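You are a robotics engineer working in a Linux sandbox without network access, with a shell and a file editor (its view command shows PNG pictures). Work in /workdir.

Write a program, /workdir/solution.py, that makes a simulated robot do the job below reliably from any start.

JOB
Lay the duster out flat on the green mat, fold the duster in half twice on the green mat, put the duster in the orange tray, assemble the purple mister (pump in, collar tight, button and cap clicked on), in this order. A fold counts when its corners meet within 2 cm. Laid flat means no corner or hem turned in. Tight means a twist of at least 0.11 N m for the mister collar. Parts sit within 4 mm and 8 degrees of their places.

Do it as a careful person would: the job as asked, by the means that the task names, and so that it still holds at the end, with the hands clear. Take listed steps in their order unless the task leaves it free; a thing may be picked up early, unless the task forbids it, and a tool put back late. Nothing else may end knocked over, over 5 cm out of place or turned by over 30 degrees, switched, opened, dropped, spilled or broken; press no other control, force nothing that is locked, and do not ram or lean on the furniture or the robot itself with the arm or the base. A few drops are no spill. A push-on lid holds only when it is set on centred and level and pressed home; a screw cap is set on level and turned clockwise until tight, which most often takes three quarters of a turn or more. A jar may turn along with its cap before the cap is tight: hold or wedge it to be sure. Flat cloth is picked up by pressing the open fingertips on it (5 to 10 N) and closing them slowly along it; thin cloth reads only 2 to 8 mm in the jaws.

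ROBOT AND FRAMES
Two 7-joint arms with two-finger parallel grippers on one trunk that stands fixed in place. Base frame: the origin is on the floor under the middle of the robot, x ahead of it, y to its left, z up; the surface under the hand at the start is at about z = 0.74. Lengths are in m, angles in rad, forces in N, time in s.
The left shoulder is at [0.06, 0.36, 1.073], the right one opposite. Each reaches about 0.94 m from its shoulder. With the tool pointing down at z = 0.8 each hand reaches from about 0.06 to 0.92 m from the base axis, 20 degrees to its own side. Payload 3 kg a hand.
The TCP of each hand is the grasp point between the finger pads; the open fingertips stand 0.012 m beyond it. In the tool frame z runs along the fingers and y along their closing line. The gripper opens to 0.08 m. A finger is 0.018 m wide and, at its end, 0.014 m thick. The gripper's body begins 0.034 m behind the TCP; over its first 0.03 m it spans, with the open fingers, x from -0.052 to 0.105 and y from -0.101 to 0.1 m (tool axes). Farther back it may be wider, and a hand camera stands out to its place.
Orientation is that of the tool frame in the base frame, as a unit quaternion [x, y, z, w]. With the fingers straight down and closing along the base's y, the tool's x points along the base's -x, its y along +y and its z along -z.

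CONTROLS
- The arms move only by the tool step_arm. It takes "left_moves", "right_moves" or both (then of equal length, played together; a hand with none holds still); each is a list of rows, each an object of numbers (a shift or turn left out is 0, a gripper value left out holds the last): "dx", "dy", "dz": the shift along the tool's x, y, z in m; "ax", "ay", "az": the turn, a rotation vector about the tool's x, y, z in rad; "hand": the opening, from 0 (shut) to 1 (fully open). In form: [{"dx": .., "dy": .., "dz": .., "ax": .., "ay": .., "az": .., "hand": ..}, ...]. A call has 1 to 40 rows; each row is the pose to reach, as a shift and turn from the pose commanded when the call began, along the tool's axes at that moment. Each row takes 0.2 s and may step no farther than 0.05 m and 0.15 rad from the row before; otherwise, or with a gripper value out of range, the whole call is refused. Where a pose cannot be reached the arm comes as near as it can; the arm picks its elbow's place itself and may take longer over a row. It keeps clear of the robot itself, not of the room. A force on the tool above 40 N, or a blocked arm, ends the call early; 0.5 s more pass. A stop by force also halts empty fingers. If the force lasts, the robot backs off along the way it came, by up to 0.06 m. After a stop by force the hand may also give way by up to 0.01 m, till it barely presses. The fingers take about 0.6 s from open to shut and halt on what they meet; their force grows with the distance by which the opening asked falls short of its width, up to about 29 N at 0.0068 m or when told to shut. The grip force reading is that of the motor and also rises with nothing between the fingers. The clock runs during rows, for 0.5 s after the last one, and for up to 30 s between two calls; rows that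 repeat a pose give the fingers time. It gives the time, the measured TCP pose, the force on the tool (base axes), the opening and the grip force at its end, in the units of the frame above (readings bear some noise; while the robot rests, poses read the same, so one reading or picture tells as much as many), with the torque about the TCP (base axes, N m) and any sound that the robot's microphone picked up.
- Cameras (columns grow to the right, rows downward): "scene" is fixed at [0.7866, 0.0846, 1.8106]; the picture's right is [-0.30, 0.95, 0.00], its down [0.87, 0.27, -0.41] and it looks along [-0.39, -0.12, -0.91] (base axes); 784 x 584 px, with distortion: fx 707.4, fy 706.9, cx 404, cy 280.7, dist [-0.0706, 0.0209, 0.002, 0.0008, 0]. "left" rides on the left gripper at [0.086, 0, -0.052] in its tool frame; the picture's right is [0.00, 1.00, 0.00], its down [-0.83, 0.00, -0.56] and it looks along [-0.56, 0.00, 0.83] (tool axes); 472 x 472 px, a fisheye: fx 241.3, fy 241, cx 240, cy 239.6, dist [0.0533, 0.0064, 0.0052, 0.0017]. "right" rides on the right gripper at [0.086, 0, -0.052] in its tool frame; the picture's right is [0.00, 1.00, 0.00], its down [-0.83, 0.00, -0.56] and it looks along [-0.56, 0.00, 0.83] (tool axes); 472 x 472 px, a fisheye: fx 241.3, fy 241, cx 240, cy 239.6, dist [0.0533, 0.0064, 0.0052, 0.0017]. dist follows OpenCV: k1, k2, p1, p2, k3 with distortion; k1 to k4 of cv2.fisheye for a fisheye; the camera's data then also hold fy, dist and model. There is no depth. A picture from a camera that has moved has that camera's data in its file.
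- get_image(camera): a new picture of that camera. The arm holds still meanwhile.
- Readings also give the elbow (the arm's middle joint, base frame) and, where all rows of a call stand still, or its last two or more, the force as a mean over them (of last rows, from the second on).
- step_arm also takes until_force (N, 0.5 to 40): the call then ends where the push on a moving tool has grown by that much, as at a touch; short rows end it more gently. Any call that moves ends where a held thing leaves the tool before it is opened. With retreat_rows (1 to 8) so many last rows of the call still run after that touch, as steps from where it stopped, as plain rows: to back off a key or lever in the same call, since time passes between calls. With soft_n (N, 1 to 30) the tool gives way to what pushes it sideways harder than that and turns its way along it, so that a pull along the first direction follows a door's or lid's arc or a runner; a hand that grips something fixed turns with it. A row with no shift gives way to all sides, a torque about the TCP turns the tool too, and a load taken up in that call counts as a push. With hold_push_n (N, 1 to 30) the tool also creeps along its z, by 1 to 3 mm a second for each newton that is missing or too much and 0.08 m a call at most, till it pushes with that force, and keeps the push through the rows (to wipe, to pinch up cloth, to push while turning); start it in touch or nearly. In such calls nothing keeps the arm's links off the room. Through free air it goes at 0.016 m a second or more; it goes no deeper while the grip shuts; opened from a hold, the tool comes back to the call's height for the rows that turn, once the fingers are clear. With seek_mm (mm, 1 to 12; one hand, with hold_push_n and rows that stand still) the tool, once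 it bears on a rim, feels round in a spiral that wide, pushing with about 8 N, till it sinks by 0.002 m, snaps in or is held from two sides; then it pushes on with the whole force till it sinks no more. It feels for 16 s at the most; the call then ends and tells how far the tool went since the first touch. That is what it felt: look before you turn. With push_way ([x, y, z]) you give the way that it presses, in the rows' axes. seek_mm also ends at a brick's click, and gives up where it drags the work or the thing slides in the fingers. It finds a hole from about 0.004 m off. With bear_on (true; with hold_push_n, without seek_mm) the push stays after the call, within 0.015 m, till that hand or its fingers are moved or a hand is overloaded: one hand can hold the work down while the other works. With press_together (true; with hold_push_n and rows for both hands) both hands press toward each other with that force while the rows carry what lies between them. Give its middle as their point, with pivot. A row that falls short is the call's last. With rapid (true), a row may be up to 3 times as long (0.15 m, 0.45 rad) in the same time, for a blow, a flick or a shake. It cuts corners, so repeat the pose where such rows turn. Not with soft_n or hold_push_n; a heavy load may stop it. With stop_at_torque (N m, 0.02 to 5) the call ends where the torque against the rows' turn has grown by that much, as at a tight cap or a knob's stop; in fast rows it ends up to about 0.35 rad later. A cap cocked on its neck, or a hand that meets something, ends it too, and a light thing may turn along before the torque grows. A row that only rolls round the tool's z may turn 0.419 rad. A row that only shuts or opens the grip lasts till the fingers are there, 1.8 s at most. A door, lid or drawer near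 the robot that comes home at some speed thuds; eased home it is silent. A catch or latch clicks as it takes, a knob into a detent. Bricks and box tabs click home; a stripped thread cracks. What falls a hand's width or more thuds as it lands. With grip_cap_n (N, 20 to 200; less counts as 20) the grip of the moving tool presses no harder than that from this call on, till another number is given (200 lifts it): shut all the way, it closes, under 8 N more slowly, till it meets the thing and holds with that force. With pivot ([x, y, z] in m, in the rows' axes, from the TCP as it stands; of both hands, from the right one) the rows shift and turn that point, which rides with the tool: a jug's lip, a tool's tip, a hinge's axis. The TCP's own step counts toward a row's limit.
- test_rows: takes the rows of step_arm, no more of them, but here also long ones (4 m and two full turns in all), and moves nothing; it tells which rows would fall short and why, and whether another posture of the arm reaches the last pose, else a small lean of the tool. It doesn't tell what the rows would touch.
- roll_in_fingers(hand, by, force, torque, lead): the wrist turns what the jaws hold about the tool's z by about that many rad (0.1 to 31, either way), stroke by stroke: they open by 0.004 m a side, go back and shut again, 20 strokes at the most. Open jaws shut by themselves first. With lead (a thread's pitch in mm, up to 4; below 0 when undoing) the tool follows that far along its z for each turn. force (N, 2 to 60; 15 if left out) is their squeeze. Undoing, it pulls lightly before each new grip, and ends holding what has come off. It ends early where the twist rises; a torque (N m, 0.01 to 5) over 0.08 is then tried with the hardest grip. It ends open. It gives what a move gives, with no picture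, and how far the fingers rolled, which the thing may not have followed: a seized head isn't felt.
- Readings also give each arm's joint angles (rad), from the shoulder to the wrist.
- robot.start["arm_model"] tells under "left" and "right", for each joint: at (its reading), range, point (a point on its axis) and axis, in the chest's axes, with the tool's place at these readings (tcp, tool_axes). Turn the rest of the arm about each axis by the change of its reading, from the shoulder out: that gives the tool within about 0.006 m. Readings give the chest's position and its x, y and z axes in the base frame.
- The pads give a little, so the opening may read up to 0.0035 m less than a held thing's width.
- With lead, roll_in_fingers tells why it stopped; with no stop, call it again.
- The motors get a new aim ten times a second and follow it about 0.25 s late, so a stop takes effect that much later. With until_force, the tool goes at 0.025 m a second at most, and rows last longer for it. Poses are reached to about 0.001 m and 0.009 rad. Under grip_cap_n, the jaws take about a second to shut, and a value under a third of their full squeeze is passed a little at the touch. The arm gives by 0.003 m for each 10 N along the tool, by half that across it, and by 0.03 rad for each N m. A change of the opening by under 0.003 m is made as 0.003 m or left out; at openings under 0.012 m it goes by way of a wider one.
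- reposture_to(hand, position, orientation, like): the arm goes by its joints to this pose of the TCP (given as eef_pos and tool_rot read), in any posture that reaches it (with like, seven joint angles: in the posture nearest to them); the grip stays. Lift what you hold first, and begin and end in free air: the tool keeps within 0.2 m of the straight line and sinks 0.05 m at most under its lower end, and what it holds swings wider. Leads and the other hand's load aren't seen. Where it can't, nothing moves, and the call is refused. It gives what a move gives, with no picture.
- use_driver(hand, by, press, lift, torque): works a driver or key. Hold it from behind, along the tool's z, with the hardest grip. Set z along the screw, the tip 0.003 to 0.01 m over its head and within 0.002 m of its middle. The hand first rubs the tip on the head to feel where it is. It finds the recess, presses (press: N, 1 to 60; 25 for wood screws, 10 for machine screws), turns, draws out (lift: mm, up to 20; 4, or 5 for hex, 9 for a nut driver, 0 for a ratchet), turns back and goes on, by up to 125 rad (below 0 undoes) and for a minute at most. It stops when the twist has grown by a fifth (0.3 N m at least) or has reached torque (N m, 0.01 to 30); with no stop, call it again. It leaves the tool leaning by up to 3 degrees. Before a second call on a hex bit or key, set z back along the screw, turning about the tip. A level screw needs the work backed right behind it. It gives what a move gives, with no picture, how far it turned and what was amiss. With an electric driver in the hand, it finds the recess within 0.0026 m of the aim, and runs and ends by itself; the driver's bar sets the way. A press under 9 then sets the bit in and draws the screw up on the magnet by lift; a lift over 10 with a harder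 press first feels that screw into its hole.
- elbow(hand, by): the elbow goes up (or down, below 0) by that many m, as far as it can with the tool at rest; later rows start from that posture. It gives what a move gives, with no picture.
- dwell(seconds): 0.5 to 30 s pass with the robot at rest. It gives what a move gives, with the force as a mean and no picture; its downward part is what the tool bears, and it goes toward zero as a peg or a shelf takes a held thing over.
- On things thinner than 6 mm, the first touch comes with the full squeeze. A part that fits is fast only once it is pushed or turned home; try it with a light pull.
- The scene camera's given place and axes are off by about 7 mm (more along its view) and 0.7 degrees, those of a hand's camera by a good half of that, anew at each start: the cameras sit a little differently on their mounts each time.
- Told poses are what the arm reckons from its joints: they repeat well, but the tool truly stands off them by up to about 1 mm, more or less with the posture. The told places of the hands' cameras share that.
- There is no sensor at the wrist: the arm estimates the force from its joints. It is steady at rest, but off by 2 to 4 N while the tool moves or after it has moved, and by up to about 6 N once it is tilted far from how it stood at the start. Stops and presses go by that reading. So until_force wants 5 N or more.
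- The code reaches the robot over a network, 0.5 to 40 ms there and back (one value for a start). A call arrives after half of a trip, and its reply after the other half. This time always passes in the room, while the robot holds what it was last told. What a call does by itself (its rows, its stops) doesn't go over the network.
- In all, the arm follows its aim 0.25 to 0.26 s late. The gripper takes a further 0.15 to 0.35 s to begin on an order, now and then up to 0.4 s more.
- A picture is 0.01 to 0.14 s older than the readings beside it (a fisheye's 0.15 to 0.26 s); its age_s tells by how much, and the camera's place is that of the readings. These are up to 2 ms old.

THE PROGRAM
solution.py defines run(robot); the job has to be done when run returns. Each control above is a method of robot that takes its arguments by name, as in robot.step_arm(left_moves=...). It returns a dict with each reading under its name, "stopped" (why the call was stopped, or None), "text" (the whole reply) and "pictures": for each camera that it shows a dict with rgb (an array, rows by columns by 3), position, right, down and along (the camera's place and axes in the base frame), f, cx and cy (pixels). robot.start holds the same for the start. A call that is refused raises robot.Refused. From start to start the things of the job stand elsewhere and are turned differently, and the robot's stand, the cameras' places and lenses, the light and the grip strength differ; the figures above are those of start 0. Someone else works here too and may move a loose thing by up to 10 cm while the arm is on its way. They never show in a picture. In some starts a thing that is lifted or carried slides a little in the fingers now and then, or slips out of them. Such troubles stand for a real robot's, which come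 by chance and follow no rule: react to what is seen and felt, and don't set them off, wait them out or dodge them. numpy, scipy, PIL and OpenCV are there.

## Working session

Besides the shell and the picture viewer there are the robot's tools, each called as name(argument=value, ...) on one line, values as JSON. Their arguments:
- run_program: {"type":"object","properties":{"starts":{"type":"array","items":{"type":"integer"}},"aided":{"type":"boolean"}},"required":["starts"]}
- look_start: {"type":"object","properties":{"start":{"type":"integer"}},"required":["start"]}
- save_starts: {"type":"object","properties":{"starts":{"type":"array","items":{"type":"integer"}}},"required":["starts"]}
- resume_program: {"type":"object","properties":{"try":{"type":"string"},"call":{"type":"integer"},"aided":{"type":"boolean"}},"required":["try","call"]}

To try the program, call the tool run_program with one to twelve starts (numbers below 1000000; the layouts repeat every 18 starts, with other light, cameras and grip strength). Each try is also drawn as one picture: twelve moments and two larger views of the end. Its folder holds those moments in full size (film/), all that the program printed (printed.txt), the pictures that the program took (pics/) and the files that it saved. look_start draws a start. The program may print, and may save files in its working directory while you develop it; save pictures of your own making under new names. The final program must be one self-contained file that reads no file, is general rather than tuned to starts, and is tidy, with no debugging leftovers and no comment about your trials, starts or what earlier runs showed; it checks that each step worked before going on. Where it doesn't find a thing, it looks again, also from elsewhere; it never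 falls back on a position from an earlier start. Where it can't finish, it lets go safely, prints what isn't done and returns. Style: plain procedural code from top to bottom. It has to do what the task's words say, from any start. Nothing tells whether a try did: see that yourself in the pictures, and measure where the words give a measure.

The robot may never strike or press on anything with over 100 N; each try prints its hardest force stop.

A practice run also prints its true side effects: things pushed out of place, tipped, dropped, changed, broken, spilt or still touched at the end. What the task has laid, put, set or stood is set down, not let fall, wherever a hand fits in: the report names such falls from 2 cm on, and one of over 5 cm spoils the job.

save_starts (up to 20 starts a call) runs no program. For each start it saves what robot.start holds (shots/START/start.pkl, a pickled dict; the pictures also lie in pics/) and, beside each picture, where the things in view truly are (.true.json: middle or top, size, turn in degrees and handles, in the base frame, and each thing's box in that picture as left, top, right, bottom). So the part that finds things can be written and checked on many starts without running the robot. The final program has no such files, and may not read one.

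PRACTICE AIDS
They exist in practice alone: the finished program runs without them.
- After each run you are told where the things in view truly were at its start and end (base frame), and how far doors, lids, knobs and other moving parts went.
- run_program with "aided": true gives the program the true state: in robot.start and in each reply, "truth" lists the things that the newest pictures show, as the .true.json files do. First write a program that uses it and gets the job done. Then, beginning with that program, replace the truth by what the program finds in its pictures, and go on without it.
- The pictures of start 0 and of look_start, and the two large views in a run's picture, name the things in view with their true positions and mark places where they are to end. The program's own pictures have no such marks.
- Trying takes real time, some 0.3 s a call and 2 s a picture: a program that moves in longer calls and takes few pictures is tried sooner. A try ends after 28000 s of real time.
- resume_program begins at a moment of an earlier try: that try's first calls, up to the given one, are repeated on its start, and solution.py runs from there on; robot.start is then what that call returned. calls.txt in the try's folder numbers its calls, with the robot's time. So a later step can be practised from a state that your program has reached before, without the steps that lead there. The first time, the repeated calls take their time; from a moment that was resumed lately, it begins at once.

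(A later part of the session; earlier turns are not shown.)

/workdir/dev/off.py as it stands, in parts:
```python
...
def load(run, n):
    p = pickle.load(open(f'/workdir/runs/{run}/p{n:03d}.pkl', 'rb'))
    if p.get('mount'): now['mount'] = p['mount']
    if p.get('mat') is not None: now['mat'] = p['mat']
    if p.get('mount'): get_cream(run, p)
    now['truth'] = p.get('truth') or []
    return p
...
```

```bash
cd /workdir; sed -n '400,$p' src/50_cloth_move.py; cat dev/e42.py; cat dev/build.py
```

```text
def fold_once(view):
    """The hands lift the middle line till the halves hang together, and draw them onto the mat."""
    edges = sorted(cloth_edges(view, 4), key=lambda edge: np.sin(edge["inward"]))
    left, right = edge_middle(edges[0]), edge_middle(edges[-1])
    across, turns = unit(left - right), np.array([0.0, 0.12, -0.12, 0.24, -0.24])
    if not pinch({"left": pinch_pose("left", left - 0.017 * across, bearing(-across) + turns),
                  "right": pinch_pose("right", right + 0.017 * across, bearing(across) + turns)}, FIRM, 0.045):
        return let_go(HANDS, 0.045)
    hang, span, way = MAT_TOP + TIP + DUSTER / 2 - 0.014, hands_apart() - 0.004, LENGTHWISE + np.pi / 2
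    if move_pair([held_pair((left + right) / 2, bearing(across) - np.pi / 2, hang + 0.025, span)], 0.04, 0.14):
        return give_up_grips()
    span = pull_taut(span + 0.024) + 0.003
    end = at_mat(np.clip(0.58 - now["mat"][0], -0.022, 0.025), -0.02) + (DUSTER / 4 - 0.022) * heading(way)
    arc = [held_pair(place, way, z, span) for place, z in laying_arc(end - 0.165 * heading(way), end, hang, TOUCH + 0.006)]
    if not hang_up(arc[0]) or not lay_down(arc[1:]):
        return give_up_grips()
    return let_go(HANDS, 0.03)


def pin_and_set(poses, inward, width):
    """The jaws go slowly to this width, while the finger that lies this way keeps its place. The poses are those for shut jaws."""
    for _ in range(5):
        rows = {}
        for hand, q in poses.items():
            widths = np.linspace(opening(hand), width, 13)[[*range(13), 12]]
            rows[hand + "_moves"] = [row_to(tool(hand), shifted(q, -was / 2 * inward), aim) for was, aim in zip(widths, widths[1:])]
        if not order("step_arm", **rows)["stopped"]:
            return


def scoop(poses, inward):
    """A pinch takes only the layer that it touches. So one fingertip pins all layers, and the other, on the mat, pushes their edges in."""
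    press_along({hand: np.r_[tool(hand)[:2], q[2:]] for hand, q in poses.items()}, 0.005)
    press_along({hand: shifted(q, -opening(hand) / 2 * inward) for hand, q in poses.items()}, 0.005)
    if now.get("peek"): picture("right"); log("DOWN", now["npic"], [(now[h + "_force"], now[h + "_torque"]) for h in poses], truth("duster"))  #dev
    pin_and_set(poses, inward, 0.013)
    if now.get("peek"): picture("right"); log("TENT", now["npic"], [(now[h + "_force"], opening(h)) for h in poses], truth("duster"))  #dev
    return close_on({hand: shifted(q, -0.004 * inward) for hand, q in poses.items()}, [0.0], WIDE)


def held_end(place, z, way, span):
    """The right hand's pose at this place and the left one's beside it, both facing this way. The left one leans away to have room."""
    poses = {"right": pose(place, z, way + np.pi / 2, -0.06), "left": pose(place + span * heading(way + np.pi / 2), z + 0.002, way - np.pi / 2, -0.46)}
    for lean in np.arange(0.04, 0.4, 0.02):
        leaned = {hand: unwound(hand, shifted(q, np.r_[0, 0, 0, 0, lean * heading(way - np.pi / 2)])) for hand, q in poses.items()}
        if all(stretch(hand, q) < 0.695 for hand, q in leaned.items()):
            break
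    return leaned


def is_halved(view):
    """Whether the duster lies lengthwise as an oblong of two layers whose corners meet."""
    edges = sorted(cloth_edges(view, 4), key=lambda edge: np.cos(edge["inward"] - LENGTHWISE))
    if len(edges) < 4 or np.cos(edges[-1]["inward"] - LENGTHWISE) < 0.95 or not all(is_corner(edge["tips"][0]) for edge in edges):
        return False
    return (all(abs(edge["length"] - DUSTER / 2) < 0.009 for edge in (edges[0], edges[-1]))
            and all(abs(edge["length"] - DUSTER) < 0.017 for edge in edges[1:3]))


def lay_end_over(start, corner, way, span):
    """The hands carry the end from this start over to the far corner, aiming anew on the way, and stroke its edge out there."""
    line = corner - (SCOOP + 0.008) * heading(way) + 0.012 * heading(way + np.pi / 2) - start
    lay_down([held_end(start + share * line, TOUCH + up, way, span) for share, up in ((0.02, 0.03), (0.12, 0.07), (0.3, 0.098), (0.5, 0.105), (0.65, 0.1))])
    view = cloth_view(picture("right"))
    seen = view and outer_corner(view, corner, way - np.pi / 4)
    if seen and np.linalg.norm(seen[0] - corner) < 0.04:
        corner, way = seen[0], seen[1] + np.pi / 4
    ahead = heading(way)
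    line = corner - (SCOOP + 0.008) * ahead + 0.012 * heading(way + np.pi / 2) - start
    arc = [held_end(start + share * line, TOUCH + up, way, span) for share, up in ((0.78, 0.082), (0.9, 0.055), (0.98, 0.025), (1.0, 0.009))]
    lay_down(arc)
    pin_and_set(arc[-1], -ahead, 0.04)
    if now.get("peek"): picture("right"); log("OPEN", now["npic"], now["right_force"], *gaps(way))  #dev
    move_pair([held_end(start + line + by * ahead, TOUCH + up, way, span) for by, up in ((0.04, 0.011), (0.06, 0.008), (0.066, 0.008))], 0.01, 0.14)
    if now.get("peek"): picture("right"); log("SWEPT", now["npic"], now["right_force"], *gaps(way))  #dev


def fold_again(view):
    """The hands take the near end, both layers of it, and lay it over onto the far end."""
    edges = sorted(cloth_edges(view, 4), key=lambda edge: np.cos(edge["inward"] - LENGTHWISE))
    way, span = edges[-1]["inward"], edges[-1]["length"] - 0.026
    ahead, aside = heading(way), heading(way + np.pi / 2)
    start = edges[-1]["tips"][1]["at"] + SCOOP * ahead + 0.014 * aside
    poses = held_end(start, TOUCH - 0.001, way, span)
    above = {hand: shifted(q, np.r_[-(WIDE / 2 + (hand == "right") * 0.008) * ahead, 0.08]) for hand, q in poses.items()}
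    stop = travel({"left": shifted(above["left"], 0.1 * aside), "right": above["right"]}, widths=dict.fromkeys(HANDS, WIDE), rest=1)
    stop = stop or creep("left", above["left"]) or move_pair([{hand: shifted(q, [0, 0, -0.068]) for hand, q in above.items()}], 0.03, 0.14)
    if not stop and scoop(poses, ahead):
        if now.get("peek"): picture("right"); log("NECK", now["npic"], *gaps(way))  #dev
        lay_end_over(start, edges[0]["tips"][0]["at"], way, span)
    elif not stop:
        pin_and_set(poses, ahead, WIDE)
    follow({"left": [shifted(tool("left"), [0, 0, 0.04]), shifted(tool("left"), np.r_[0.13 * heading(way + 2.0), 0.1])],
            "right": [shifted(tool("right"), [0, 0, 0.04]), shifted(tool("right"), [0, 0, 0.1])]}, 0.04, 0.14)


def open_corner(view):
    """The corner of the twice folded duster at which its own four corners are to meet: its place, the way that it points, how far
    the corners lie apart and how far the upper half ends short. The top layer's stripes and the outline's size tell that."""
    rim, outward = cloth_rim(view), LENGTHWISE - np.pi / 4
    found = outer_corner(view, rim.mean(0) + 0.1 * heading(outward), outward)
    if found is None:
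        return None
    gaps, shorts = [], []
    for turn, side, gain in ((-0.75 * np.pi, 0.1555, 2.4), (0.75 * np.pi, 0.1575, 1.2)):
        even, start = stripes(view, found[0], found[1] + turn)
        start, excess = (start + 0.005) % STRIPES - 0.005, np.ptp(rim @ heading(found[1] + turn)) - side
        gaps.append(max(1.3 * start, gain * abs(excess)) if even > 0.3 else np.inf)
        shorts.append(min(start - 0.002, 2 * excess))
        log("MEET", now.get("npic"), round(even, 2), round(start * 1000), round(1000 * (excess + side), 1), round(1000 * gaps[-1], 1))  #dev
    square = abs(cloth_area(view) / DUSTER ** 2 - 0.275) < 0.03
    return {"at": found[0], "way": found[1], "gap": np.hypot(*gaps) if square else np.inf, "short": shorts[0] if square else 0.0}


def stroke_upper_half(corner):
    """The left hand's open fingertips draw the upper half on by what it lacks."""
    ahead, aside = heading(corner["way"] + np.pi / 4), heading(corner["way"] + 0.75 * np.pi)
    q = pinch_pose("left", corner["at"] - (corner["short"] + 0.028) * ahead + 0.06 * aside, [bearing(ahead)], (-0.1, -0.25, -0.35))
    if q is not None and not travel({"left": shifted(q, [0, 0, 0.035])}, widths={"left": FULL_OPEN}, rest=1):
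        creep("left", shifted(q, [0, 0, 0.015]))
        press_along({"left": q}, 0.005)
        press_along({"left": shifted(q, (corner["short"] + 0.004) * ahead)}, 0.005)
        log("STROKED", round(corner["short"], 4), now["left_force"], truth("duster"))  #dev
        lift(["left"])


# ---------------------------------------------------------------- the tray

TRAY_SIDE, TRAY_RIM, TRAY_FLOOR = 0.21, 0.775, 0.744


def look_for_tray():
    """Measures the tray's middle and turn. Returns the picture that shows it, or None."""
    spots = [now["tray"][0]] if "tray" in now else []
    spots += [at_mat(0.12, -0.3), at_mat(0.0, -0.5), at_mat(0.15, -0.55), at_mat(0.1, 0.0)]
    for _ in range(6):
        if not spots:
            break
        spot = spots.pop(0)
        shot = look_from("right", view_pose("right", spot, 1.15, 0.0, 0.28, 0.07))
        view = top_view(shot, spot, 0.4, TRAY_RIM, 0.002)
        red, blue, _ = tints(view["rgb"])
        orange = (red > 0.28) & (blue < -0.55) & view["seen"]
        for patch in patches(opened(ndimage.binary_fill_holes(opened(orange, 1)), 4), 1000)[:1]:
            box = to_world(view, cv2.boxPoints(cv2.minAreaRect(outline(patch))))
            log("TRAYBOX", now["npic"], box.mean(0), np.linalg.norm(box - np.roll(box, 1, 0), axis=1), truth("duster tray"))  #dev
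            if np.abs(np.linalg.norm(box - np.roll(box, 1, 0), axis=1) - TRAY_SIDE).max() < 0.014:
                now["tray"] = box.mean(0), wrap(4 * bearing(box[1] - box[0])) / 4
                return shot
            spots.insert(0, box.mean(0))
    return None


def off_tray(points):
    """How far outside the tray's rim these points lie."""
    middle, turn = now["tray"]
    return np.maximum(*(np.abs((points[..., :2] - middle) @ heading(turn + side)) for side in (0.0, np.pi / 2))) - TRAY_SIDE / 2


def over_tray(place, z, yaw):
    """The right hand's pose, with the hand's body clear of the rim and of what stands beside the tray."""
    q = unwound("right", leaned_to_reach("right", pose(place, z, yaw)))
    points = body_points(q)
    outside = off_tray(points)
    least = np.select([on_mat(points), outside > 0.015, outside > -0.02], [MAT_TOP + 0.012, CLUTTER - 0.005, TRAY_RIM + 0.008], TRAY_FLOOR + 0.02)
    return shifted(q, [0, 0, max(0.0, (least - points[:, 2]).max())])


def draw_into_tray(corner):
    """Hung from one hand, the folded duster would collapse. So the right fingertips stand on the mat on both sides of its four corners,
    squeeze them together, and draw them low over the tray's rim and on to the tray's far corner."""
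    middle, turn = now["tray"]
    for pitch in (0.0, -0.06, -0.12):
        q = unwound("right", pose(corner["at"] - 0.028 * heading(corner["way"]), TOUCH, corner["way"] + np.pi, pitch))
        if stretch("right", q) < 0.7:
            break
    if not pinch({"right": q}, FIRM, FULL_OPEN):
        return let_go(["right"], FULL_OPEN)
    if now.get("peek"): picture("right"); log("TNECK", now["npic"], opening("right"), *gaps(corner["way"]))  #dev
    steps = [over_tray(q[:2] + 0.004 * heading(corner["way"]), TOUCH + 0.012, q[3])]
    for x, y, z, way in ((-0.008, 0.143, 0.797, -1.45), (-0.006, 0.084, 0.797, -1.5), (-0.005, 0.058, 0.77, -1.5), (-0.003, -0.005, 0.765, -1.4),
                         (0.016, -0.046, 0.765, -1.15), (0.058, -0.058, 0.765, -0.85), (0.058, -0.058, 0.761, -0.85)):
        steps.append(over_tray(middle + x * heading(turn) + y * heading(turn + np.pi / 2), z, turn + way + np.pi))
    if now.get("peek"): creep("right", *steps[:4], step=0.02); picture("right"); creep("right", steps[4], step=0.02); picture("right"); steps = steps[5:]  #dev
    if creep("right", *steps, step=0.02) and off_tray(tool("right")) > -0.02:
        return give_up_grips()
    if now.get("peek"): picture("right"); log("DRAWN", now["npic"], opening("right"), *gaps(turn))  #dev
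    return let_go(["right"], 0.05)


def lies_folded_in_tray(view):
    """Whether the duster lies within the rim as one smooth patch of about a quarter of its size."""
    rim = cloth_rim(view)
    hull = cv2.contourArea(cv2.convexHull(rim.astype(np.float32)))
    log("INTRAY", off_tray(rim).max().round(3), round(cloth_area(view) / DUSTER ** 2, 3), round(cloth_area(view) / hull, 3))  #dev
    return off_tray(rim).max() < 0.002 and 0.19 < cloth_area(view) / DUSTER ** 2 < 0.3 and cloth_area(view) > 0.92 * hull


def look_into_tray():
    """The view of the duster in or by the tray, or None."""
    make_way_for("right")
    shot = look_for_tray()
    return shot and cloth_view(shot, now["tray"][0], TRAY_FLOOR + 0.004)


def take_out_of_tray():
    view = look_into_tray()
    if view is not None:
        places = cell_places(view)
        depth = ndimage.distance_transform_edt(view["mask"]) * (off_tray(places) < -0.04)
        if depth.any():
            pinch({"right": over_tray(places.reshape(-1, 2)[np.argmax(depth)], TOUCH + 0.001, now["tray"][1])}, LIGHT, 0.034)
            give_up_grips()


def find_duster():
    """A view of the duster on or near the mat; out of the tray it is fetched back. None if it isn't to be found."""
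    view = look_at_duster()
    if view is None or on_mat(cell_places(view)[view["mask"]]).mean() < 0.35:
        take_out_of_tray()
        view = look_at_duster()
    for spot in (at_mat(0.2, 0.0), at_mat(0.0, 0.3), at_mat(0.0, -0.2)):
        view = view or cloth_view(look_from("left", view_pose("left", spot, 1.14, 0.0, 0.4)), spot)
    show(view)  #dev
    return view


def fold_twice(view):
    """Begins with this view of the flat duster. Returns the last view, and the folded duster's open corner or None."""
    fold_once(view)
    view = find_duster()
    log("RESULT fold1", now["npic"], "call", now["calls"], view and is_halved(view), pair_gaps())  #dev
    for _ in range(2):
        if view is not None and is_halved(view):
            fold_again(view)
            view = find_duster()
            log("RESULT fold2", now["npic"], "call", now["calls"], *gaps(LENGTHWISE))  #dev
    corner = view and open_corner(view)
    for _ in range(2):
        if corner and corner["short"] > 0.005 and corner["gap"] > 0.013:
            stroke_upper_half(corner)
            view = find_duster()
            corner = view and open_corner(view)
            log("RESULT even", now["npic"], "call", now["calls"], *gaps(LENGTHWISE))  #dev
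    return view, corner


def put_duster_away():
    """Lay the duster flat, fold it twice and put it in the tray. What fails is begun again. Returns what isn't done, or None."""
    view, problem = find_duster(), None
    for _ in range(8):
        view = lay_flat(view)
        if view is None:
            return "the duster is not laid flat"
        log("RESULT flat", now["npic"], "call", now["calls"], "t", now["time"], truth("duster") and truth("duster")["lies_open"])  #dev
        view, corner = fold_twice(view)
        problem = "the duster is not folded"
        for _ in range(2):
            if corner and corner["gap"] < 0.019:
                make_way_for("right")
                if look_for_tray() is None:
                    return "the tray is not to be found"
                draw_into_tray(corner)
                view, problem = look_into_tray(), "the duster does not lie folded in the tray"
                log("RESULT tray", now["npic"], "call", now["calls"], *gaps(now["tray"][1]))  #dev
                if view and lies_folded_in_tray(view):
                    return None
                view = find_duster()
                corner = view and open_corner(view)
    return problem
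def run(robot):
    begin(robot); restore('050_start%d'%start_number(),12); now['peek']=1
    now['tray']=(np.array([0.7646,-0.209]),0.157); now['bottle']=np.array([0.5408,-0.1372,0.874,0.0,0.0,1.0])
    v=cloth_view(picture('left')); show(v)
    v,corner=fold_twice(v)
    log('CORNER2',corner)
    if gaps(0)[-3]>30: return
    make_way_for('right')
    draw_into_tray(corner)
    v=look_into_tray(); log('RESULT tray',now['npic'],'call',now['calls'],*gaps(now['tray'][1]),v and lies_folded_in_tray(v))
import sys, glob, re
final = '--final' in sys.argv
extra = [a for a in sys.argv[1:] if not a.startswith('--')]
s = ''.join(open(f).read() for f in sorted(glob.glob('/workdir/src/*.py')))
if final:
    s = ''.join(l for l in s.splitlines(True) if not l.rstrip().endswith('#dev'))
else:
    s = open('/workdir/dev/devhead.py').read() + s + ''.join(open(f).read() for f in extra)
s = s.rstrip() + '\n'
compile(s, 'solution.py', 'exec')
open('/workdir/solution.py', 'w').write(s)
print('built', len(s.splitlines()), 'lines')
```

```bash
cd /workdir; for s in 36 38 40 41 42 43 46 47 49 50 51 53; do echo "== $s"; grep -E '^(STROKE |ON collar)' runs/090_start$s/log.txt | cut -c1-130 | tail -n +2; done
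```

```text
== 36
ON collar [ 0.3 -0.4 -0.6 -2.4  0.6 -0.1] 0.86 [ 0.8  1.3 -1.1]
STROKE 0 [0.04 0.04 0.01 0.01 0.01 0.03] 0.023 [ 0.4413 -0.1883  0.8809]
STROKE 1 [-0.02  0.    0.    0.03  0.05  0.02] 0.013 [ 0.4423 -0.188   0.8785]
STROKE 2 [-0.03 -0.04  0.06  0.04  0.48  0.26] 0.128 [ 0.4419 -0.1881  0.8752]
STROKE 3 [0.4  0.16 0.32 0.39 0.28 0.33] 0.313 [ 0.4428 -0.1874  0.8749]
ON collar [-0.1 -0.9 -6.1 -3.1 -0.5 -0.1] 0.87 [ 0.6  0.6 -0.6]
== 38
ON collar [ 0.6 -0.9  1.  -5.5 -2.8 -0.3] 0.88 [-0.1  0.6  0.4]
STROKE 0 [0.11 0.02 0.15 0.09 0.32 0.12] 0.135 [ 0.4895 -0.1349  0.8798]
STROKE 1 [0.2  0.21 0.26 0.18 0.03 0.1 ] 0.163 [ 0.4901 -0.136   0.8781]
STROKE 2 [0.07 0.23 0.21 0.09 0.24 0.39] 0.205 [ 0.4911 -0.1364  0.867 ]
STROKE 3 [0.24 0.3  0.28 0.29 0.23 0.27] 0.268 [ 0.4915 -0.137   0.865 ]
STROKE 4 [0.34 0.34 0.43 0.45 0.37 0.6 ] 0.422 [ 0.4913 -0.1331  0.873 ]
ON collar [ 0.7 -0.6 -5.8 -5.3 -4.6 -0.4] 0.83 [ 0.  -0.1 -0.3]
== 40
ON collar [-0.6 -0.1  1.1 -4.2  1.5 -0.2] 0.79 [-0.1  0.5  0.6]
STROKE 0 [-0.31  0.03 -0.16 -0.13 -0.04 -0.11] -0.12 [ 0.4411 -0.0866  0.8807]
STROKE 1 [-0.18 -0.04 -0.17  0.01 -0.07  0.03] -0.07 [ 0.4411 -0.0872  0.8781]
STROKE 2 [-0.06 -0.16 -0.16 -0.18  0.2  -0.06] -0.07 [ 0.4413 -0.0864  0.8753]
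STROKE 3 [0.32 0.39 0.09 0.13 0.31 0.08] 0.22 [ 0.442  -0.0856  0.8657]
ON collar [-0.8 -0.7 -5.2 -1.8 -0.7 -0. ] 0.83 [0.5 0.6 0.3]
== 41
ON collar [ 0.  -0.6  0.8 -2.8 -0.3 -0.1] 0.92 [-0.8  0.7  0.3]
STROKE 0 [-0.14 -0.14 -0.05 -0.16 -0.14 -0.08] -0.118 [ 0.4907 -0.0866  0.8803]
STROKE 1 [-0.07 -0.13 -0.13 -0.03 -0.04 -0.03] -0.072 [ 0.4905 -0.086   0.8778]
STROKE 2 [-0.1  -0.15 -0.1  -0.11  0.12  0.38] 0.007 [ 0.4931 -0.0878  0.8755]
STROKE 3 [0.27 0.11 0.23 0.2  0.27 0.2 ] 0.213 [ 0.4922 -0.0862  0.8754]
ON collar [ 0.1 -1.  -5.5 -4.8 -1.  -0.2] 0.86 [ 0.1  0.8 -0. ]
== 42
ON collar [ 0.9  0.5  1.2 -4.  -0.5 -0.1] 0.8 [-0.2  0.5  0.7]
STROKE 0 [-0.12  0.04 -0.14 -0.04  0.03  0.14] -0.015 [ 0.3895 -0.1883  0.881 ]
STROKE 1 [ 0.02 -0.06 -0.1  -0.06 -0.1  -0.07] -0.062 [ 0.3898 -0.1882  0.8786]
STROKE 2 [-0.04 -0.08 -0.03 -0.1   0.38  0.26] 0.065 [ 0.3911 -0.1874  0.8758]
STROKE 3 [0.29 0.04 0.14 0.32 0.08 0.37] 0.207 [ 0.3915 -0.1875  0.8751]
ON collar [ 0.7 -0.1 -4.8 -3.6 -1.5 -0.1] 0.87 [0.3 0.7 0.6]
== 43
ON collar [ 0.4 -0.2  0.  -2.4 -1.7 -0.1] 0.79 [-0.5  1.2 -0.5]
STROKE 0 [-0.05 -0.01 -0.07 -0.08  0.06  0.03] -0.02 [ 0.4399 -0.0371  0.8801]
STROKE 1 [ 0.03 -0.04  0.07 -0.01  0.   -0.03] 0.003 [ 0.4396 -0.0372  0.8784]
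STROKE 2 [ 0.02 -0.12 -0.02  0.01  0.28  0.3 ] 0.078 [ 0.4412 -0.0373  0.8756]
STROKE 3 [0.25 0.31 0.22 0.3  0.28 0.4 ] 0.293 [ 0.441  -0.0378  0.875 ]
ON collar [ 0.7 -0.5 -7.  -2.7 -3.9 -0.2] 0.89 [ 0.3  0.3 -1.5]
== 46
ON collar [-0.1 -0.6  1.8 -2.3 -0.3 -0. ] 0.95 [0.5 0.5 1.3]
STROKE 0 [ 0.23 -0.11  0.02 -0.11  0.16  0.05] 0.04 [ 0.542  -0.0862  0.88  ]
STROKE 1 [ 0.03  0.04 -0.16  0.13 -0.07 -0.09] -0.02 [ 0.5418 -0.0866  0.8785]
STROKE 2 [-0.03 -0.05 -0.02 -0.05 -0.01  0.31] 0.025 [ 0.543  -0.0875  0.8653]
STROKE 3 [0.25 0.14 0.13 0.18 0.35 0.3 ] 0.225 [ 0.5438 -0.0899  0.8698]
ON collar [ 0.1 -0.8 -4.4 -3.3 -2.1 -0.1] 0.86 [1.1 0.1 1.1]
== 47
ON collar [ 0.6 -0.1 -0.6 -5.1 -0.5 -0.2] 0.88 [-0.2  0.8 -1.1]
STROKE 0 [-0.09  0.01 -0.03  0.06 -0.03  0.07] -0.002 [ 0.5408 -0.1886  0.8807]
STROKE 1 [ 0.   -0.04 -0.04  0.01 -0.04 -0.05] -0.027 [ 0.5405 -0.1889  0.8785]
STROKE 2 [ 0.03 -0.01  0.01  0.03  0.22  0.32] 0.1 [ 0.5413 -0.1879  0.873 ]
STROKE 3 [ 0.27 -0.01  0.17  0.21  0.1   0.37] 0.185 [ 0.5438 -0.189   0.8648]
ON collar [ 1.3 -0.8 -6.4 -4.3 -1.  -0.2] 0.81 [ 0.2  0.9 -0.9]
== 49
ON collar [-0.9 -0.9  2.2 -3.5 -0.3 -0.1] 0.94 [0.9 0.4 1.6]
STROKE 0 [0.27 0.17 0.05 0.06 0.19 0.09] 0.138 [ 0.4915 -0.0364  0.8809]
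STROKE 1 [-0.13  0.02  0.13  0.16  0.02 -0.03] 0.028 [ 0.4916 -0.0366  0.8788]
STROKE 2 [ 0.14  0.24 -0.03  0.01  0.38  0.55] 0.215 [ 0.4931 -0.0358  0.8758]
STROKE 3 [0.18 0.13 0.45 0.55 0.46 0.59] 0.393 [ 0.4947 -0.0363  0.8706]
ON collar [-0.3 -0.3 -3.  -0.  -0.3 -0. ] 0.0 [ 13.7  35.  -80.5]
ON collar [ 0.3 -0.7 -3.9 -6.3 -3.8 -0.5] 0.85 [0.8 0.7 1.6]
== 50
ON collar [ 0.6 -0.4  3.  -4.1 -2.  -0.2] 0.88 [0.9 1.3 2.5]
STROKE 0 [ 0.12 -0.16 -0.06 -0.06 -0.02 -0.01] -0.032 [ 0.5918 -0.1356  0.8804]
STROKE 1 [ 0.03  0.08  0.02 -0.01  0.04  0.02] 0.03 [ 0.5919 -0.1358  0.8783]
STROKE 2 [-0.06  0.06 -0.06  0.03  0.28  0.38] 0.105 [ 0.5933 -0.1368  0.8706]
STROKE 3 [ 0.34  0.27  0.22  0.14 -0.08  0.17] 0.177 [ 0.5927 -0.1363  0.87  ]
ON collar [ 1.4 -0.1 -3.5 -8.7 -3.  -0.7] 0.83 [0.6 0.7 1.9]
== 51
ON collar [-0.1 -1.   0.8 -4.  -0.9 -0.2] 0.92 [0.  0.6 0.3]
STROKE 0 [-0.2  -0.23 -0.18 -0.16 -0.15 -0.26] -0.197 [ 0.4912 -0.2356  0.8803]
STROKE 1 [-0.27 -0.13 -0.27 -0.33 -0.21 -0.06] -0.212 [ 0.4908 -0.2363  0.8783]
STROKE 2 [-0.3  -0.12 -0.39 -0.08  0.2  -0.09] -0.13 [ 0.4917 -0.2369  0.8705]
STROKE 3 [ 0.13 -0.14 -0.05 -0.07 -0.21 -0.12] -0.077 [ 0.5026 -0.238   0.8705]
ON collar [ 1.6 -0.9 -1.2 -8.5 -2.9 -0.7] 0.73 [0.9 0.5 0.3]
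STROKE 0 [ 0.02  0.06 -0.05 -0.06 -0.06 -0.14] -0.038 [ 0.4636 -0.2373  0.8803]
STROKE 1 [-0.16 -0.18 -0.09 -0.16 -0.2  -0.2 ] -0.165 [ 0.4631 -0.2369  0.8575]
STROKE 2 [-0.13 -0.12 -0.12 -0.26 -0.09  0.03] -0.115 [ 0.4611 -0.2352  0.7958]
STROKE 3 [-0.03 -0.13  0.04  0.02 -0.23 -0.19] -0.087 [ 0.4622 -0.2364  0.7874]
STROKE 4 [-0.14 -0.06 -0.02 -0.01 -0.07 -0.2 ] -0.083 [ 0.4623 -0.2359  0.7879]
STROKE 5 [-0.03 -0.09 -0.14 -0.36 -0.08 -0.11] -0.135 [ 0.4626 -0.2361  0.7892]
ON collar [ 2.  -5.   2.7 -0.2 -2.5 -0.1] 0.07 [-76.2  95.5 106.2]
== 53
ON collar [ 0.2 -0.5  1.8 -5.5 -1.2 -0.3] 0.88 [ 0.6 -0.4  1.3]
STROKE 0 [ 0.01  0.03  0.   -0.12  0.09  0.  ] 0.002 [ 0.5906 -0.0871  0.8807]
STROKE 1 [ 0.11  0.07 -0.13 -0.1  -0.06  0.02] -0.015 [ 0.5918 -0.0878  0.8778]
STROKE 2 [ 0.03 -0.03 -0.06 -0.11  0.21  0.12] 0.027 [ 0.5956 -0.0887  0.8715]
STROKE 3 [-0.07  0.22 -0.01  0.12  0.   -0.07] 0.032 [ 0.6032 -0.0871  0.8704]
STROKE 4 [0.02 0.25 0.2  0.12 0.06 0.29] 0.157 [ 0.5913 -0.0869  0.8672]
ON collar [-0.  -0.9 -4.5 -4.8 -2.5 -0.3] 0.82 [ 0.7 -0.1  1. ]
```

```bash
cd /workdir; for s in 51 53 49; do echo "== $s"; awk '/^STROKE 1/{f=1} /^ON collar/{if(f)exit} f' runs/090_start$s/log.txt | sed 's/ J\[[^]]*\]//; s/stops so far.*//' | cut -c1-210 | head -42; done; python3 - <<'E'
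import pickle,glob
p=pickle.load(open(sorted(glob.glob('/workdir/runs/090_start38/p*.pkl'))[-1],'rb'))
for t in p['truth']:
    if 'mister' in t['name'] or 'spray' in t['name']: print(t)
E
```

```text
== 51
STROKE 1 [-0.27 -0.13 -0.27 -0.33 -0.21 -0.06] -0.212 [ 0.4908 -0.2363  0.8783]
#643 t=989.7 (2s)  n1  R [0.4904, -0.2367, 0.8752] [-1.2, -0.0, 0.0] F[-1.6, -0.7, 1.2] w0.05 | 
#644 t=992.2 (3s)  n10  R [0.491, -0.236, 0.8772] [1.73, -0.0, 0.0] F[-1.5, -1.2, 0.1] w0.05 | 
#645 t=994.1 (3s)  n7  R [0.4915, -0.2367, 0.8788] [3.47, 0.01, -0.0] F[-0.5, -2.2, 1.7] w0.05 | 
#646 t=995.9 (3s)  n1 {'grip_cap_n': 200} R [0.4915, -0.2367, 0.8788] [3.47, 0.01, -0.0] F[-0.5, -2.4, 1.7] w0.0308 | 
#647 t=997.0 (3s)  n3 {'hold_push_n': 24, 'bear_on': True} R [0.493, -0.2369, 0.8782] [2.69, -0.0, -0.0] F[-5.1, -3.2, 24.1] w0.0308 | 
#648 t=998.4 (4s)  n3 {'hold_push_n': 24, 'bear_on': True} R [0.4925, -0.2369, 0.8777] [1.91, 0.0, -0.0] F[-5.5, -3.3, 21.0] w0.0308 | 
#649 t=999.5 (3s)  n3 {'hold_push_n': 24, 'bear_on': True} R [0.4928, -0.2366, 0.8773] [1.13, 0.0, -0.01] F[-6.1, -2.8, 23.8] w0.0308 | 
#650 t=1000.6 (3s)  n3 {'hold_push_n': 24, 'bear_on': True} R [0.4933, -0.2362, 0.8768] [0.35, -0.0, -0.01] F[-3.6, -3.3, 21.2] w0.0308 | 
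#651 t=1001.7 (3s)  n3 {'hold_push_n': 24, 'bear_on': True} R [0.4927, -0.2359, 0.8756] [-0.42, 0.01, -0.01] F[-5.4, -2.9, 20.6] w0.0319 | 
#652 t=1002.8 (2s)  n3 {'hold_push_n': 24, 'bear_on': True} R [0.4917, -0.2369, 0.8705] [-1.21, 0.0, -0.0] F[-5.1, -4.1, 17.6] w0.0319 | 
STROKE 2 [-0.3  -0.12 -0.39 -0.08  0.2  -0.09] -0.13 [ 0.4917 -0.2369  0.8705]
#653 t=1004.0 (2s)  n1  R [0.4921, -0.237, 0.8647] [-1.21, 0.0, -0.0] F[-0.5, -2.2, 2.6] w0.05 | 
#654 t=1006.5 (2s)  n10  R [0.4912, -0.2367, 0.8716] [1.72, -0.0, 0.0] F[-1.9, -1.1, 2.0] w0.05 | 
#655 t=1008.4 (2s)  n7  R [0.4915, -0.236, 0.878] [3.48, 0.01, 0.0] F[-0.9, -1.4, 1.4] w0.05 | 
#656 t=1009.3 (1s)  n2  R [0.4916, -0.2362, 0.8773] [3.48, -0.01, -0.0] F[-1.7, -1.4, 1.3] w0.05 | 
#657 t=1010.9 (2s)  n1 {'grip_cap_n': 200} R [0.4915, -0.2361, 0.8773] [3.48, -0.0, -0.0] F[-1.6, -1.5, 1.3] w0.0316 | 
#658 t=1012.2 (3s)  n3 {'hold_push_n': 24, 'bear_on': True} R [0.4924, -0.2365, 0.8755] [2.7, -0.01, -0.01] F[-4.9, -5.1, 22.1] w0.0313 | 
#659 t=1013.5 (3s)  n3 {'hold_push_n': 24, 'bear_on': True} R [0.493, -0.2358, 0.8754] [1.92, 0.0, -0.01] F[-3.6, -0.4, 21.8] w0.0311 | 
#660 t=1014.7 (3s)  n3 {'hold_push_n': 24, 'bear_on': True} R [0.4943, -0.2343, 0.8754] [1.14, -0.01, -0.02] F[-1.2, 1.8, 23.6] w0.0316 | 
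#661 t=1016.3 (4s)  n3 {'hold_push_n': 24, 'bear_on': True} R [0.4938, -0.236, 0.8692] [0.35, 0.0, -0.01] F[2.3, 0.6, 12.2] w0.0232 | 
#662 t=1017.5 (2s)  n3 {'hold_push_n': 24, 'bear_on': True} R [0.4981, -0.2358, 0.8711] [-0.11, 0.0, -0.01] F[0.9, -0.6, 3.9] w0.0 | 
#663 t=1018.6 (2s)  n3 {'hold_push_n': 24, 'bear_on': True} R [0.5026, -0.238, 0.8705] [-0.89, 0.01, -0.02] F[4.4, -7.1, 24.1] w0.0 | 
STROKE 3 [ 0.13 -0.14 -0.05 -0.07 -0.21 -0.12] -0.077 [ 0.5026 -0.238   0.8705]
#664 t=1019.7 (2s)  n1  R [0.5063, -0.2354, 0.8726] [-0.88, 0.0, -0.02] F[16.1, -0.6, 24.4] w0.047 | 
#665 t=1020.5 (1s)  n10  R [0.5047, -0.2357, 0.8724] [-0.83, -0.01, -0.01] F[1.0, -0.5, 5.1] w0.0494 | 
#666 t=1021.2 (1s)  n1  L [0.3999, 0.4375, 1.0799] [0.0, -0.0, -0.0] F[0.6, 0.3, -1.4] w0.0797 | 
#667 t=1022.9 (2s)  n2  R [0.5044, -0.2354, 0.9891] [-0.84, -0.01, -0.01] F[-1.1, -1.1, 0.5] w0.0497 | 
#668 t=1024.1 (1s) reposture_to n0 {'hand': 'right', 'position': [0.4136583690953866, -0.27132658777729396, 0.99], 'like': [0.26420233192849296, -0.48258578109563177, 0.007617672162986429, 2.7995298434299434, -
#669 t=1025.8 (2s)  n2  R [0.4136, -0.2712, 0.9512] [-0.65, -0.06, -0.08] F[-1.5, -1.0, 0.4] w0.0797 | 
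#670 image right -> p108
#671 t=1026.6 (1s)  n1  R [0.4139, -0.2718, 0.9899] [-0.65, -0.07, -0.08] F[-1.0, -1.5, 0.5] w0.0797 | 
#672 t=1028.5 (2s) reposture_to n0 {'hand': 'right', 'position': [0.48036594516104225, -0.32139884326944446, 0.99], 'like': [0.08004386484622292, -0.037786964524593486, -0.0014041623241439498, 2.287617516485651
#673 t=1029.5 (1s)  n2  R [0.4805, -0.3218, 0.9541] [-0.01, 0.01, 0.4] F[-1.0, -2.4, 0.5] w0.0797 | 
#674 image right -> p109
#675 t=1030.2 (1s)  n1  R [0.4803, -0.3218, 0.9901] [-0.01, 0.0, 0.4] F[-0.8, -1.8, -0.7] w0.0797 | 
#676 t=1032.2 (2s) reposture_to n0 {'hand': 'right', 'position': [0.4246387359478502, -0.35129038790988254, 0.99], 'like': [0.004126734260096522, -0.48860500249683536, -0.0024247140652876773, 2.806632307812029,
#677 t=1033.1 (1s)  n2  R [0.4242, -0.3519, 0.9517] [0.8, 0.07, -0.07] F[-1.0, -0.9, 1.9] w0.0797 | 
#678 image right -> p110
#679 t=1033.9 (1s)  n1  R [0.4247, -0.3518, 0.9904] [0.8, 0.07, -0.07] F[-0.3, -0.7, 0.3] w0.0797 | 
#680 t=1036.6 (3s) reposture_to n0 {'hand': 'right', 'position': [0.48799109404774166, -0.36801833854626476, 0.99], 'like': [-0.03901882601951713, -0.21369894960145014, -0.004481823006992931, 2.5228646544100304
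#681 t=1037.5 (1s)  n2  R [0.4875, -0.3677, 0.9524] [2.2, 0.08, 0.05] F[-1.6, -1.8, 1.4] w0.0797 | 
== 53
STROKE 1 [ 0.11  0.07 -0.13 -0.1  -0.06  0.02] -0.015 [ 0.5918 -0.0878  0.8778]
#642 t=981.8 (2s)  n1  R [0.5905, -0.0877, 0.8732] [-1.01, 0.0, -0.0] F[0.5, -1.9, -0.6] w0.0499 
#643 t=984.3 (2s)  n10  R [0.591, -0.0882, 0.8766] [1.93, 0.0, -0.0] F[0.2, 0.4, -2.1] w0.0499 
#644 t=986.3 (2s)  n7  R [0.59, -0.0874, 0.8788] [3.66, -0.0, 0.0] F[0.3, 0.7, -1.4] w0.0499 
#645 t=987.2 (1s)  n2  R [0.5912, -0.088, 0.8786] [3.68, 0.01, -0.0] F[-0.9, -0.7, -0.9] w0.0499 
#646 t=988.2 (1s)  n2  R [0.5903, -0.0876, 0.8787] [3.68, -0.0, -0.0] F[0.2, -0.3, -0.6] w0.0499 
#647 t=989.8 (3s)  n1 {'grip_cap_n': 200} R [0.5903, -0.0874, 0.8787] [3.68, -0.0, -0.0] F[0.2, -0.3, -0.6] w0.0309 
#648 t=991.1 (3s)  n3 {'hold_push_n': 24, 'bear_on': True} R [0.5924, -0.0861, 0.8777] [2.89, -0.0, -0.01] F[-2.1, -1.3, 20.4] w0.0309 
#649 t=992.2 (3s)  n3 {'hold_push_n': 24, 'bear_on': True} R [0.5924, -0.0863, 0.8769] [2.11, -0.0, -0.01] F[-4.8, -3.8, 24.5] w0.0309 
#650 t=993.3 (3s)  n3 {'hold_push_n': 24, 'bear_on': True} R [0.5925, -0.086, 0.8764] [1.33, -0.01, -0.01] F[-3.1, -2.2, 21.9] w0.0309 
#651 t=994.8 (3s)  n3 {'hold_push_n': 24, 'bear_on': True} R [0.5934, -0.0871, 0.8762] [0.57, 0.0, -0.0] F[-0.4, -1.4, -0.3] w0.0309 | 
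#652 t=995.9 (2s)  n3 {'hold_push_n': 24, 'bear_on': True} R [0.5955, -0.0869, 0.8756] [-0.19, 0.0, -0.01] F[-3.5, -5.0, 21.6] w0.0317 | 
#653 t=997.0 (2s)  n3 {'hold_push_n': 24, 'bear_on': True} R [0.5956, -0.0887, 0.8715] [-0.98, -0.0, -0.0] F[-1.2, -6.0, 17.3] w0.0304 | 
STROKE 2 [ 0.03 -0.03 -0.06 -0.11  0.21  0.12] 0.027 [ 0.5956 -0.0887  0.8715]
#654 t=998.2 (2s)  n1  R [0.5935, -0.0855, 0.8648] [-0.98, 0.0, -0.01] F[-1.6, 0.7, 4.4] w0.0502 | 
#655 t=1000.7 (3s)  n10  R [0.5915, -0.088, 0.8701] [1.93, -0.01, -0.0] F[-0.4, 0.5, 0.2] w0.0502 | 
#656 t=1002.7 (2s)  n7  R [0.5906, -0.088, 0.8783] [3.67, 0.0, 0.0] F[-0.5, -0.3, -1.2] w0.0502 | 
#657 t=1003.6 (1s)  n2  R [0.5906, -0.0879, 0.8769] [3.67, 0.0, -0.0] F[0.7, -0.6, -0.4] w0.0502 | 
#658 t=1004.6 (1s)  n2  R [0.5907, -0.088, 0.8778] [3.67, 0.0, -0.0] F[0.0, -1.0, -0.6] w0.0502 | 
#659 t=1006.2 (2s)  n1 {'grip_cap_n': 200} R [0.5907, -0.0873, 0.8777] [3.67, -0.0, 0.0] F[0.5, -0.5, -1.0] w0.0309 | 
#660 t=1008.2 (3s)  n3 {'hold_push_n': 24, 'bear_on': True} R [0.5925, -0.0867, 0.8756] [2.9, 0.0, -0.01] F[-2.6, 0.7, 20.0] w0.0315 | 
#661 t=1009.3 (2s)  n3 {'hold_push_n': 24, 'bear_on': True} R [0.5928, -0.0854, 0.8753] [2.13, 0.0, -0.02] F[-1.2, -2.8, 21.1] w0.0312 | 
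#662 t=1010.4 (2s)  n3 {'hold_push_n': 24, 'bear_on': True} R [0.5936, -0.0838, 0.8733] [1.34, 0.0, -0.0] F[0.8, 3.3, 19.9] w0.0307 | 
#663 t=1012.1 (3s)  n3 {'hold_push_n': 24, 'bear_on': True} R [0.5945, -0.0849, 0.8683] [0.56, 0.0, -0.01] F[4.9, 1.2, 19.2] w0.0252 | 
#664 t=1013.2 (2s)  n3 {'hold_push_n': 24, 'bear_on': True} R [0.5983, -0.0859, 0.8711] [0.11, 0.01, -0.01] F[2.4, -1.5, 0.9] w0.0 | 
#665 t=1014.4 (2s)  n3 {'hold_push_n': 24, 'bear_on': True} R [0.6032, -0.0871, 0.8704] [-0.68, 0.01, -0.02] F[6.3, -8.0, 21.8] w0.0 | 
STROKE 3 [-0.07  0.22 -0.01  0.12  0.   -0.07] 0.032 [ 0.6032 -0.0871  0.8704]
#666 t=1015.7 (2s)  n1  R [0.6052, -0.0845, 0.8705] [-0.66, 0.01, -0.03] F[17.9, 2.0, 20.5] w0.0476 | 
#667 t=1018.3 (3s)  n10  R [0.588, -0.088, 0.8617] [2.23, -0.0, 0.0] F[0.7, -0.5, -0.3] w0.0494 | 
#668 t=1020.0 (2s)  n6  R [0.5901, -0.0878, 0.8777] [3.67, -0.0, -0.0] F[-0.1, -0.2, -1.0] w0.0494 | 
#669 t=1021.0 (1s)  n2  R [0.591, -0.088, 0.8775] [3.67, 0.0, 0.0] F[-0.9, 0.3, -0.4] w0.0494 | 
#670 t=1022.6 (2s)  n1 {'grip_cap_n': 200} R [0.591, -0.0878, 0.8776] [3.67, 0.0, 0.0] F[-0.8, 0.1, -0.4] w0.032 | 
#671 t=1023.8 (2s)  n3 {'hold_push_n': 24, 'bear_on': True} R [0.5921, -0.0869, 0.8759] [2.9, 0.01, -0.0] F[-2.7, -2.6, 21.0] w0.0315 | 
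#672 t=1024.9 (2s)  n3 {'hold_push_n': 24, 'bear_on': True} R [0.5927, -0.0878, 0.8759] [2.13, -0.0, -0.0] F[-3.5, -8.3, 23.2] w0.0309 | 
#673 t=1026.1 (2s)  n3 {'hold_push_n': 24, 'bear_on': True} R [0.5925, -0.087, 0.8763] [1.34, 0.01, 0.0] F[-4.9, -5.5, 21.2] w0.0312 | 
#674 t=1027.2 (2s)  n3 {'hold_push_n': 24, 'bear_on': True} R [0.5924, -0.0851, 0.8748] [0.56, 0.01, -0.01] F[-3.8, -1.4, 20.8] w0.0312 | 
#675 t=1028.3 (2s)  n3 {'hold_push_n': 24, 'bear_on': True} R [0.5936, -0.0867, 0.8707] [-0.22, 0.0, -0.01] F[-3.9, -2.7, 21.1] w0.0317 | 
#676 t=1029.5 (2s)  n3 {'hold_push_n': 24, 'bear_on': True} R [0.5913, -0.0869, 0.8672] [-0.99, 0.0, 0.01] F[-5.9, -2.3, 21.8] w0.0312 | 
STROKE 4 [0.02 0.25 0.2  0.12 0.06 0.29] 0.157 [ 0.5913 -0.0869  0.8672]
#677 t=1030.6 (2s)  n1  R [0.5928, -0.0862, 0.8655] [-1.0, 0.0, -0.0] F[-0.1, -0.3, 15.8] w0.0502 | 
#678 t=1031.8 (1s)  n3  R [0.5913, -0.0877, 0.9656] [-1.0, 0.0, 0.01] F[-1.5, -0.4, -1.1] w0.0502 | 
#679 t=1032.5 (1s)  n1  L [0.3999, 0.5875, 1.0798] [0.0, 0.0, -0.0] F[-0.4, -2.2, -0.1] w0.0801 | 
== 49
STROKE 1 [-0.13  0.02  0.13  0.16  0.02 -0.03] 0.028 [ 0.4916 -0.0366  0.8788]
#698 t=1075.2 (1s)  n1  R [0.4916, -0.0365, 0.876] [-0.84, -0.0, -0.0] F[0.1, -0.9, 0.5] w0.0499 | 
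#699 t=1077.9 (2s)  n10  R [0.4921, -0.0368, 0.8773] [2.09, -0.0, -0.0] F[-0.1, 0.1, -0.3] w0.0499 | 
#700 t=1079.8 (2s)  n7  R [0.4919, -0.0361, 0.8791] [3.84, 0.0, -0.0] F[0.7, -0.3, -0.1] w0.0499 | 
#701 t=1080.8 (1s)  n2  R [0.4919, -0.037, 0.879] [3.84, -0.0, -0.0] F[0.4, 0.3, 0.1] w0.0499 | 
#702 t=1081.7 (1s)  n2  R [0.492, -0.0368, 0.8776] [3.84, -0.0, -0.0] F[0.5, 0.3, 0.3] w0.0499 | 
#703 t=1082.6 (1s)  n2  R [0.4919, -0.0369, 0.879] [3.84, 0.0, 0.0] F[0.6, 0.1, 0.1] w0.0499 | 
#704 t=1084.3 (3s)  n1 {'grip_cap_n': 200} R [0.4919, -0.0369, 0.879] [3.84, 0.0, 0.0] F[0.6, -0.1, 0.1] w0.0306 | 
#705 t=1085.4 (3s)  n3 {'hold_push_n': 24, 'bear_on': True} R [0.4935, -0.0357, 0.8784] [3.06, -0.01, 0.0] F[-4.3, -3.3, 23.2] w0.0306 | 
#706 t=1086.6 (3s)  n3 {'hold_push_n': 24, 'bear_on': True} R [0.4934, -0.0358, 0.8779] [2.28, -0.0, 0.0] F[-4.3, -5.4, 23.4] w0.0306 | 
#707 t=1087.7 (4s)  n3 {'hold_push_n': 24, 'bear_on': True} R [0.4933, -0.0357, 0.8774] [1.5, 0.0, 0.0] F[-3.3, -3.8, 22.7] w0.0306 | 
#708 t=1088.8 (4s)  n3 {'hold_push_n': 24, 'bear_on': True} R [0.4938, -0.0357, 0.877] [0.72, 0.0, -0.0] F[-3.6, -3.4, 22.8] w0.0306 | 
#709 t=1090.0 (3s)  n3 {'hold_push_n': 24, 'bear_on': True} R [0.4934, -0.0355, 0.8764] [-0.05, -0.0, 0.0] F[-3.1, -4.2, 23.5] w0.0308 | 
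#710 t=1091.1 (3s)  n3 {'hold_push_n': 24, 'bear_on': True} R [0.4931, -0.0358, 0.8758] [-0.82, -0.0, 0.01] F[-5.6, -5.9, 26.5] w0.0315 | 
STROKE 2 [ 0.14  0.24 -0.03  0.01  0.38  0.55] 0.215 [ 0.4931 -0.0358  0.8758]
#711 t=1092.2 (2s)  n1  R [0.4924, -0.0361, 0.8652] [-0.84, -0.0, 0.01] F[-0.2, 0.2, 3.1] w0.0504 | 
#712 t=1094.8 (3s)  n10  R [0.4918, -0.037, 0.8722] [2.09, 0.0, 0.0] F[0.3, -0.4, -0.2] w0.0504 | 
#713 t=1096.7 (2s)  n7  R [0.4922, -0.0362, 0.8773] [3.84, 0.0, -0.01] F[-0.3, -0.9, -1.1] w0.0504 | 
#714 t=1097.7 (1s)  n2  R [0.4922, -0.0362, 0.8772] [3.84, 0.0, 0.0] F[-0.2, -1.2, -1.0] w0.0504 | 
#715 t=1098.6 (1s)  n2  R [0.4914, -0.0371, 0.8775] [3.85, 0.0, 0.0] F[0.0, -0.9, -1.0] w0.0504 | 
#716 t=1099.5 (1s)  n2  R [0.4919, -0.0364, 0.8779] [3.84, -0.0, 0.0] F[-0.5, -1.1, -1.1] w0.0504 | 
#717 t=1101.2 (2s)  n1 {'grip_cap_n': 200} R [0.492, -0.0367, 0.8776] [3.84, -0.0, 0.0] F[-0.5, -1.0, -0.8] w0.0315 | 
#718 t=1102.9 (3s)  n3 {'hold_push_n': 24, 'bear_on': True} R [0.4936, -0.0357, 0.8756] [3.06, 0.0, -0.01] F[-0.2, -1.9, 15.4] w0.0313 | 
#719 t=1103.7 (3s)  n3 {'hold_push_n': 24, 'bear_on': True} R [0.4943, -0.0357, 0.876] [3.02, -0.0, -0.01] F[-0.9, -0.6, 0.8] w0.0313 | 
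#720 t=1104.9 (2s)  n3 {'hold_push_n': 24, 'bear_on': True} R [0.4945, -0.0364, 0.8735] [2.25, -0.0, -0.0] F[-3.6, -5.2, 18.8] w0.0315 | 
#721 t=1106.0 (3s)  n3 {'hold_push_n': 24, 'bear_on': True} R [0.4947, -0.0355, 0.8703] [1.47, -0.0, -0.0] F[-4.5, -4.4, 19.9] w0.0311 | 
#722 t=1107.2 (3s)  n3 {'hold_push_n': 24, 'bear_on': True} R [0.4955, -0.0354, 0.8703] [0.7, -0.01, -0.01] F[-3.7, -5.1, 21.7] w0.0313 | 
#723 t=1108.3 (3s)  n3 {'hold_push_n': 24, 'bear_on': True} R [0.4947, -0.0363, 0.8706] [-0.08, -0.01, -0.01] F[-4.5, -4.4, 24.7] w0.0313 | 
STROKE 3 [0.18 0.13 0.45 0.55 0.46 0.59] 0.393 [ 0.4947 -0.0363  0.8706]
#724 t=1109.4 (2s)  n1  R [0.4957, -0.0343, 0.8699] [-0.1, -0.01, -0.02] F[-0.8, -0.9, 22.9] w0.0504 | 
#725 t=1110.7 (2s)  n3  R [0.4945, -0.0371, 0.9699] [-0.1, 0.0, -0.01] F[0.6, -0.1, -1.0] w0.0501 | 
#726 t=1111.5 (1s)  n1  L [0.4001, 0.6382, 1.08] [-0.0, -0.0, 0.0] F[1.2, -0.5, 0.1] w0.08 | 
#727 t=1112.2 (1s)  n1  R [0.4953, -0.0367, 0.9889] [-0.1, 0.0, -0.01] F[-0.4, -1.1, -0.2] w0.0501 | 
#728 t=1113.9 (3s) reposture_to n0 {'hand': 'right', 'position': [0.40424097954723887, -0.07654682003313855, 0.99], 'like': [0.6773893011851877, -0.19984712568947774, 0.03847843541272221, 2.528780646720969, -0.
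#729 t=1115.3 (2s)  n2  R [0.4039, -0.0765, 0.9524] [-0.65, -0.06, -0.08] F[-1.0, 0.0, 0.1] w0.08 | 
#730 image right -> p096
#731 t=1116.1 (1s)  n1  R [0.4044, -0.0766, 0.9898] [-0.65, -0.06, -0.08] F[0.1, -0.4, -1.8] w0.08 | 
#732 t=1118.3 (3s) reposture_to n0 {'hand': 'right', 'position': [0.4809485556128945, -0.12161907552528901, 0.99], 'like': [0.45199809819294967, 0.11040674849965733, -0.000305771413182628, 2.106552413552465, 0.
#733 t=1119.2 (2s)  n2  R [0.4808, -0.1219, 0.9539] [-0.0, -0.0, 0.4] F[-0.5, -1.6, -1.4] w0.08 | 
#734 image right -> p097
#735 t=1120.0 (1s)  n1  R [0.4807, -0.122, 0.9899] [-0.0, -0.0, 0.4] F[-1.0, -1.2, -1.5] w0.08 | 
#736 t=1121.7 (3s) reposture_to n0 {'hand': 'right', 'position': [0.41522134639970243, -0.15651062016572712, 0.99], 'like': [0.5131890777513665, -0.3468738995998902, 0.0007769816746285615, 2.6951751507013273, 0
{'name': 'mister pump', 'centre': [0.492, -0.136, 0.83], 'size': [0.024, 0.024, 0.138], 'yaw': -166.0, 'tilt': 0, 'foot_top_z': [0.761, 0.899]}
{'name': 'mister collar', 'centre': [0.492, -0.136, 0.872], 'size': [0.032, 0.032, 0.025], 'yaw': 85.0, 'tilt': 0, 'foot_top_z': [0.859, 0.884]}
{'name': 'spray button', 'centre': [0.492, -0.136, 0.899], 'size': [0.016, 0.016, 0.017], 'yaw': 85.0, 'tilt': 0, 'foot_top_z': [0.89, 0.907]}
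{'name': 'mister cap', 'centre': [0.492, -0.136, 0.896], 'size': [0.029, 0.029, 0.035], 'yaw': -67.0, 'tilt': 0, 'foot_top_z': [0.879, 0.914]}
{'name': 'mister bottle', 'centre': [0.492, -0.136, 0.81], 'size': [0.052, 0.052, 0.125], 'yaw': -179.0, 'tilt': 0, 'foot_top_z': [0.748, 0.873]}
{'name': 'mister board', 'centre': [0.476, -0.198, 0.786], 'size': [0.21, 0.15, 0.093], 'yaw': -90.0, 'tilt': 0, 'foot_top_z': [0.74, 0.833]}
```

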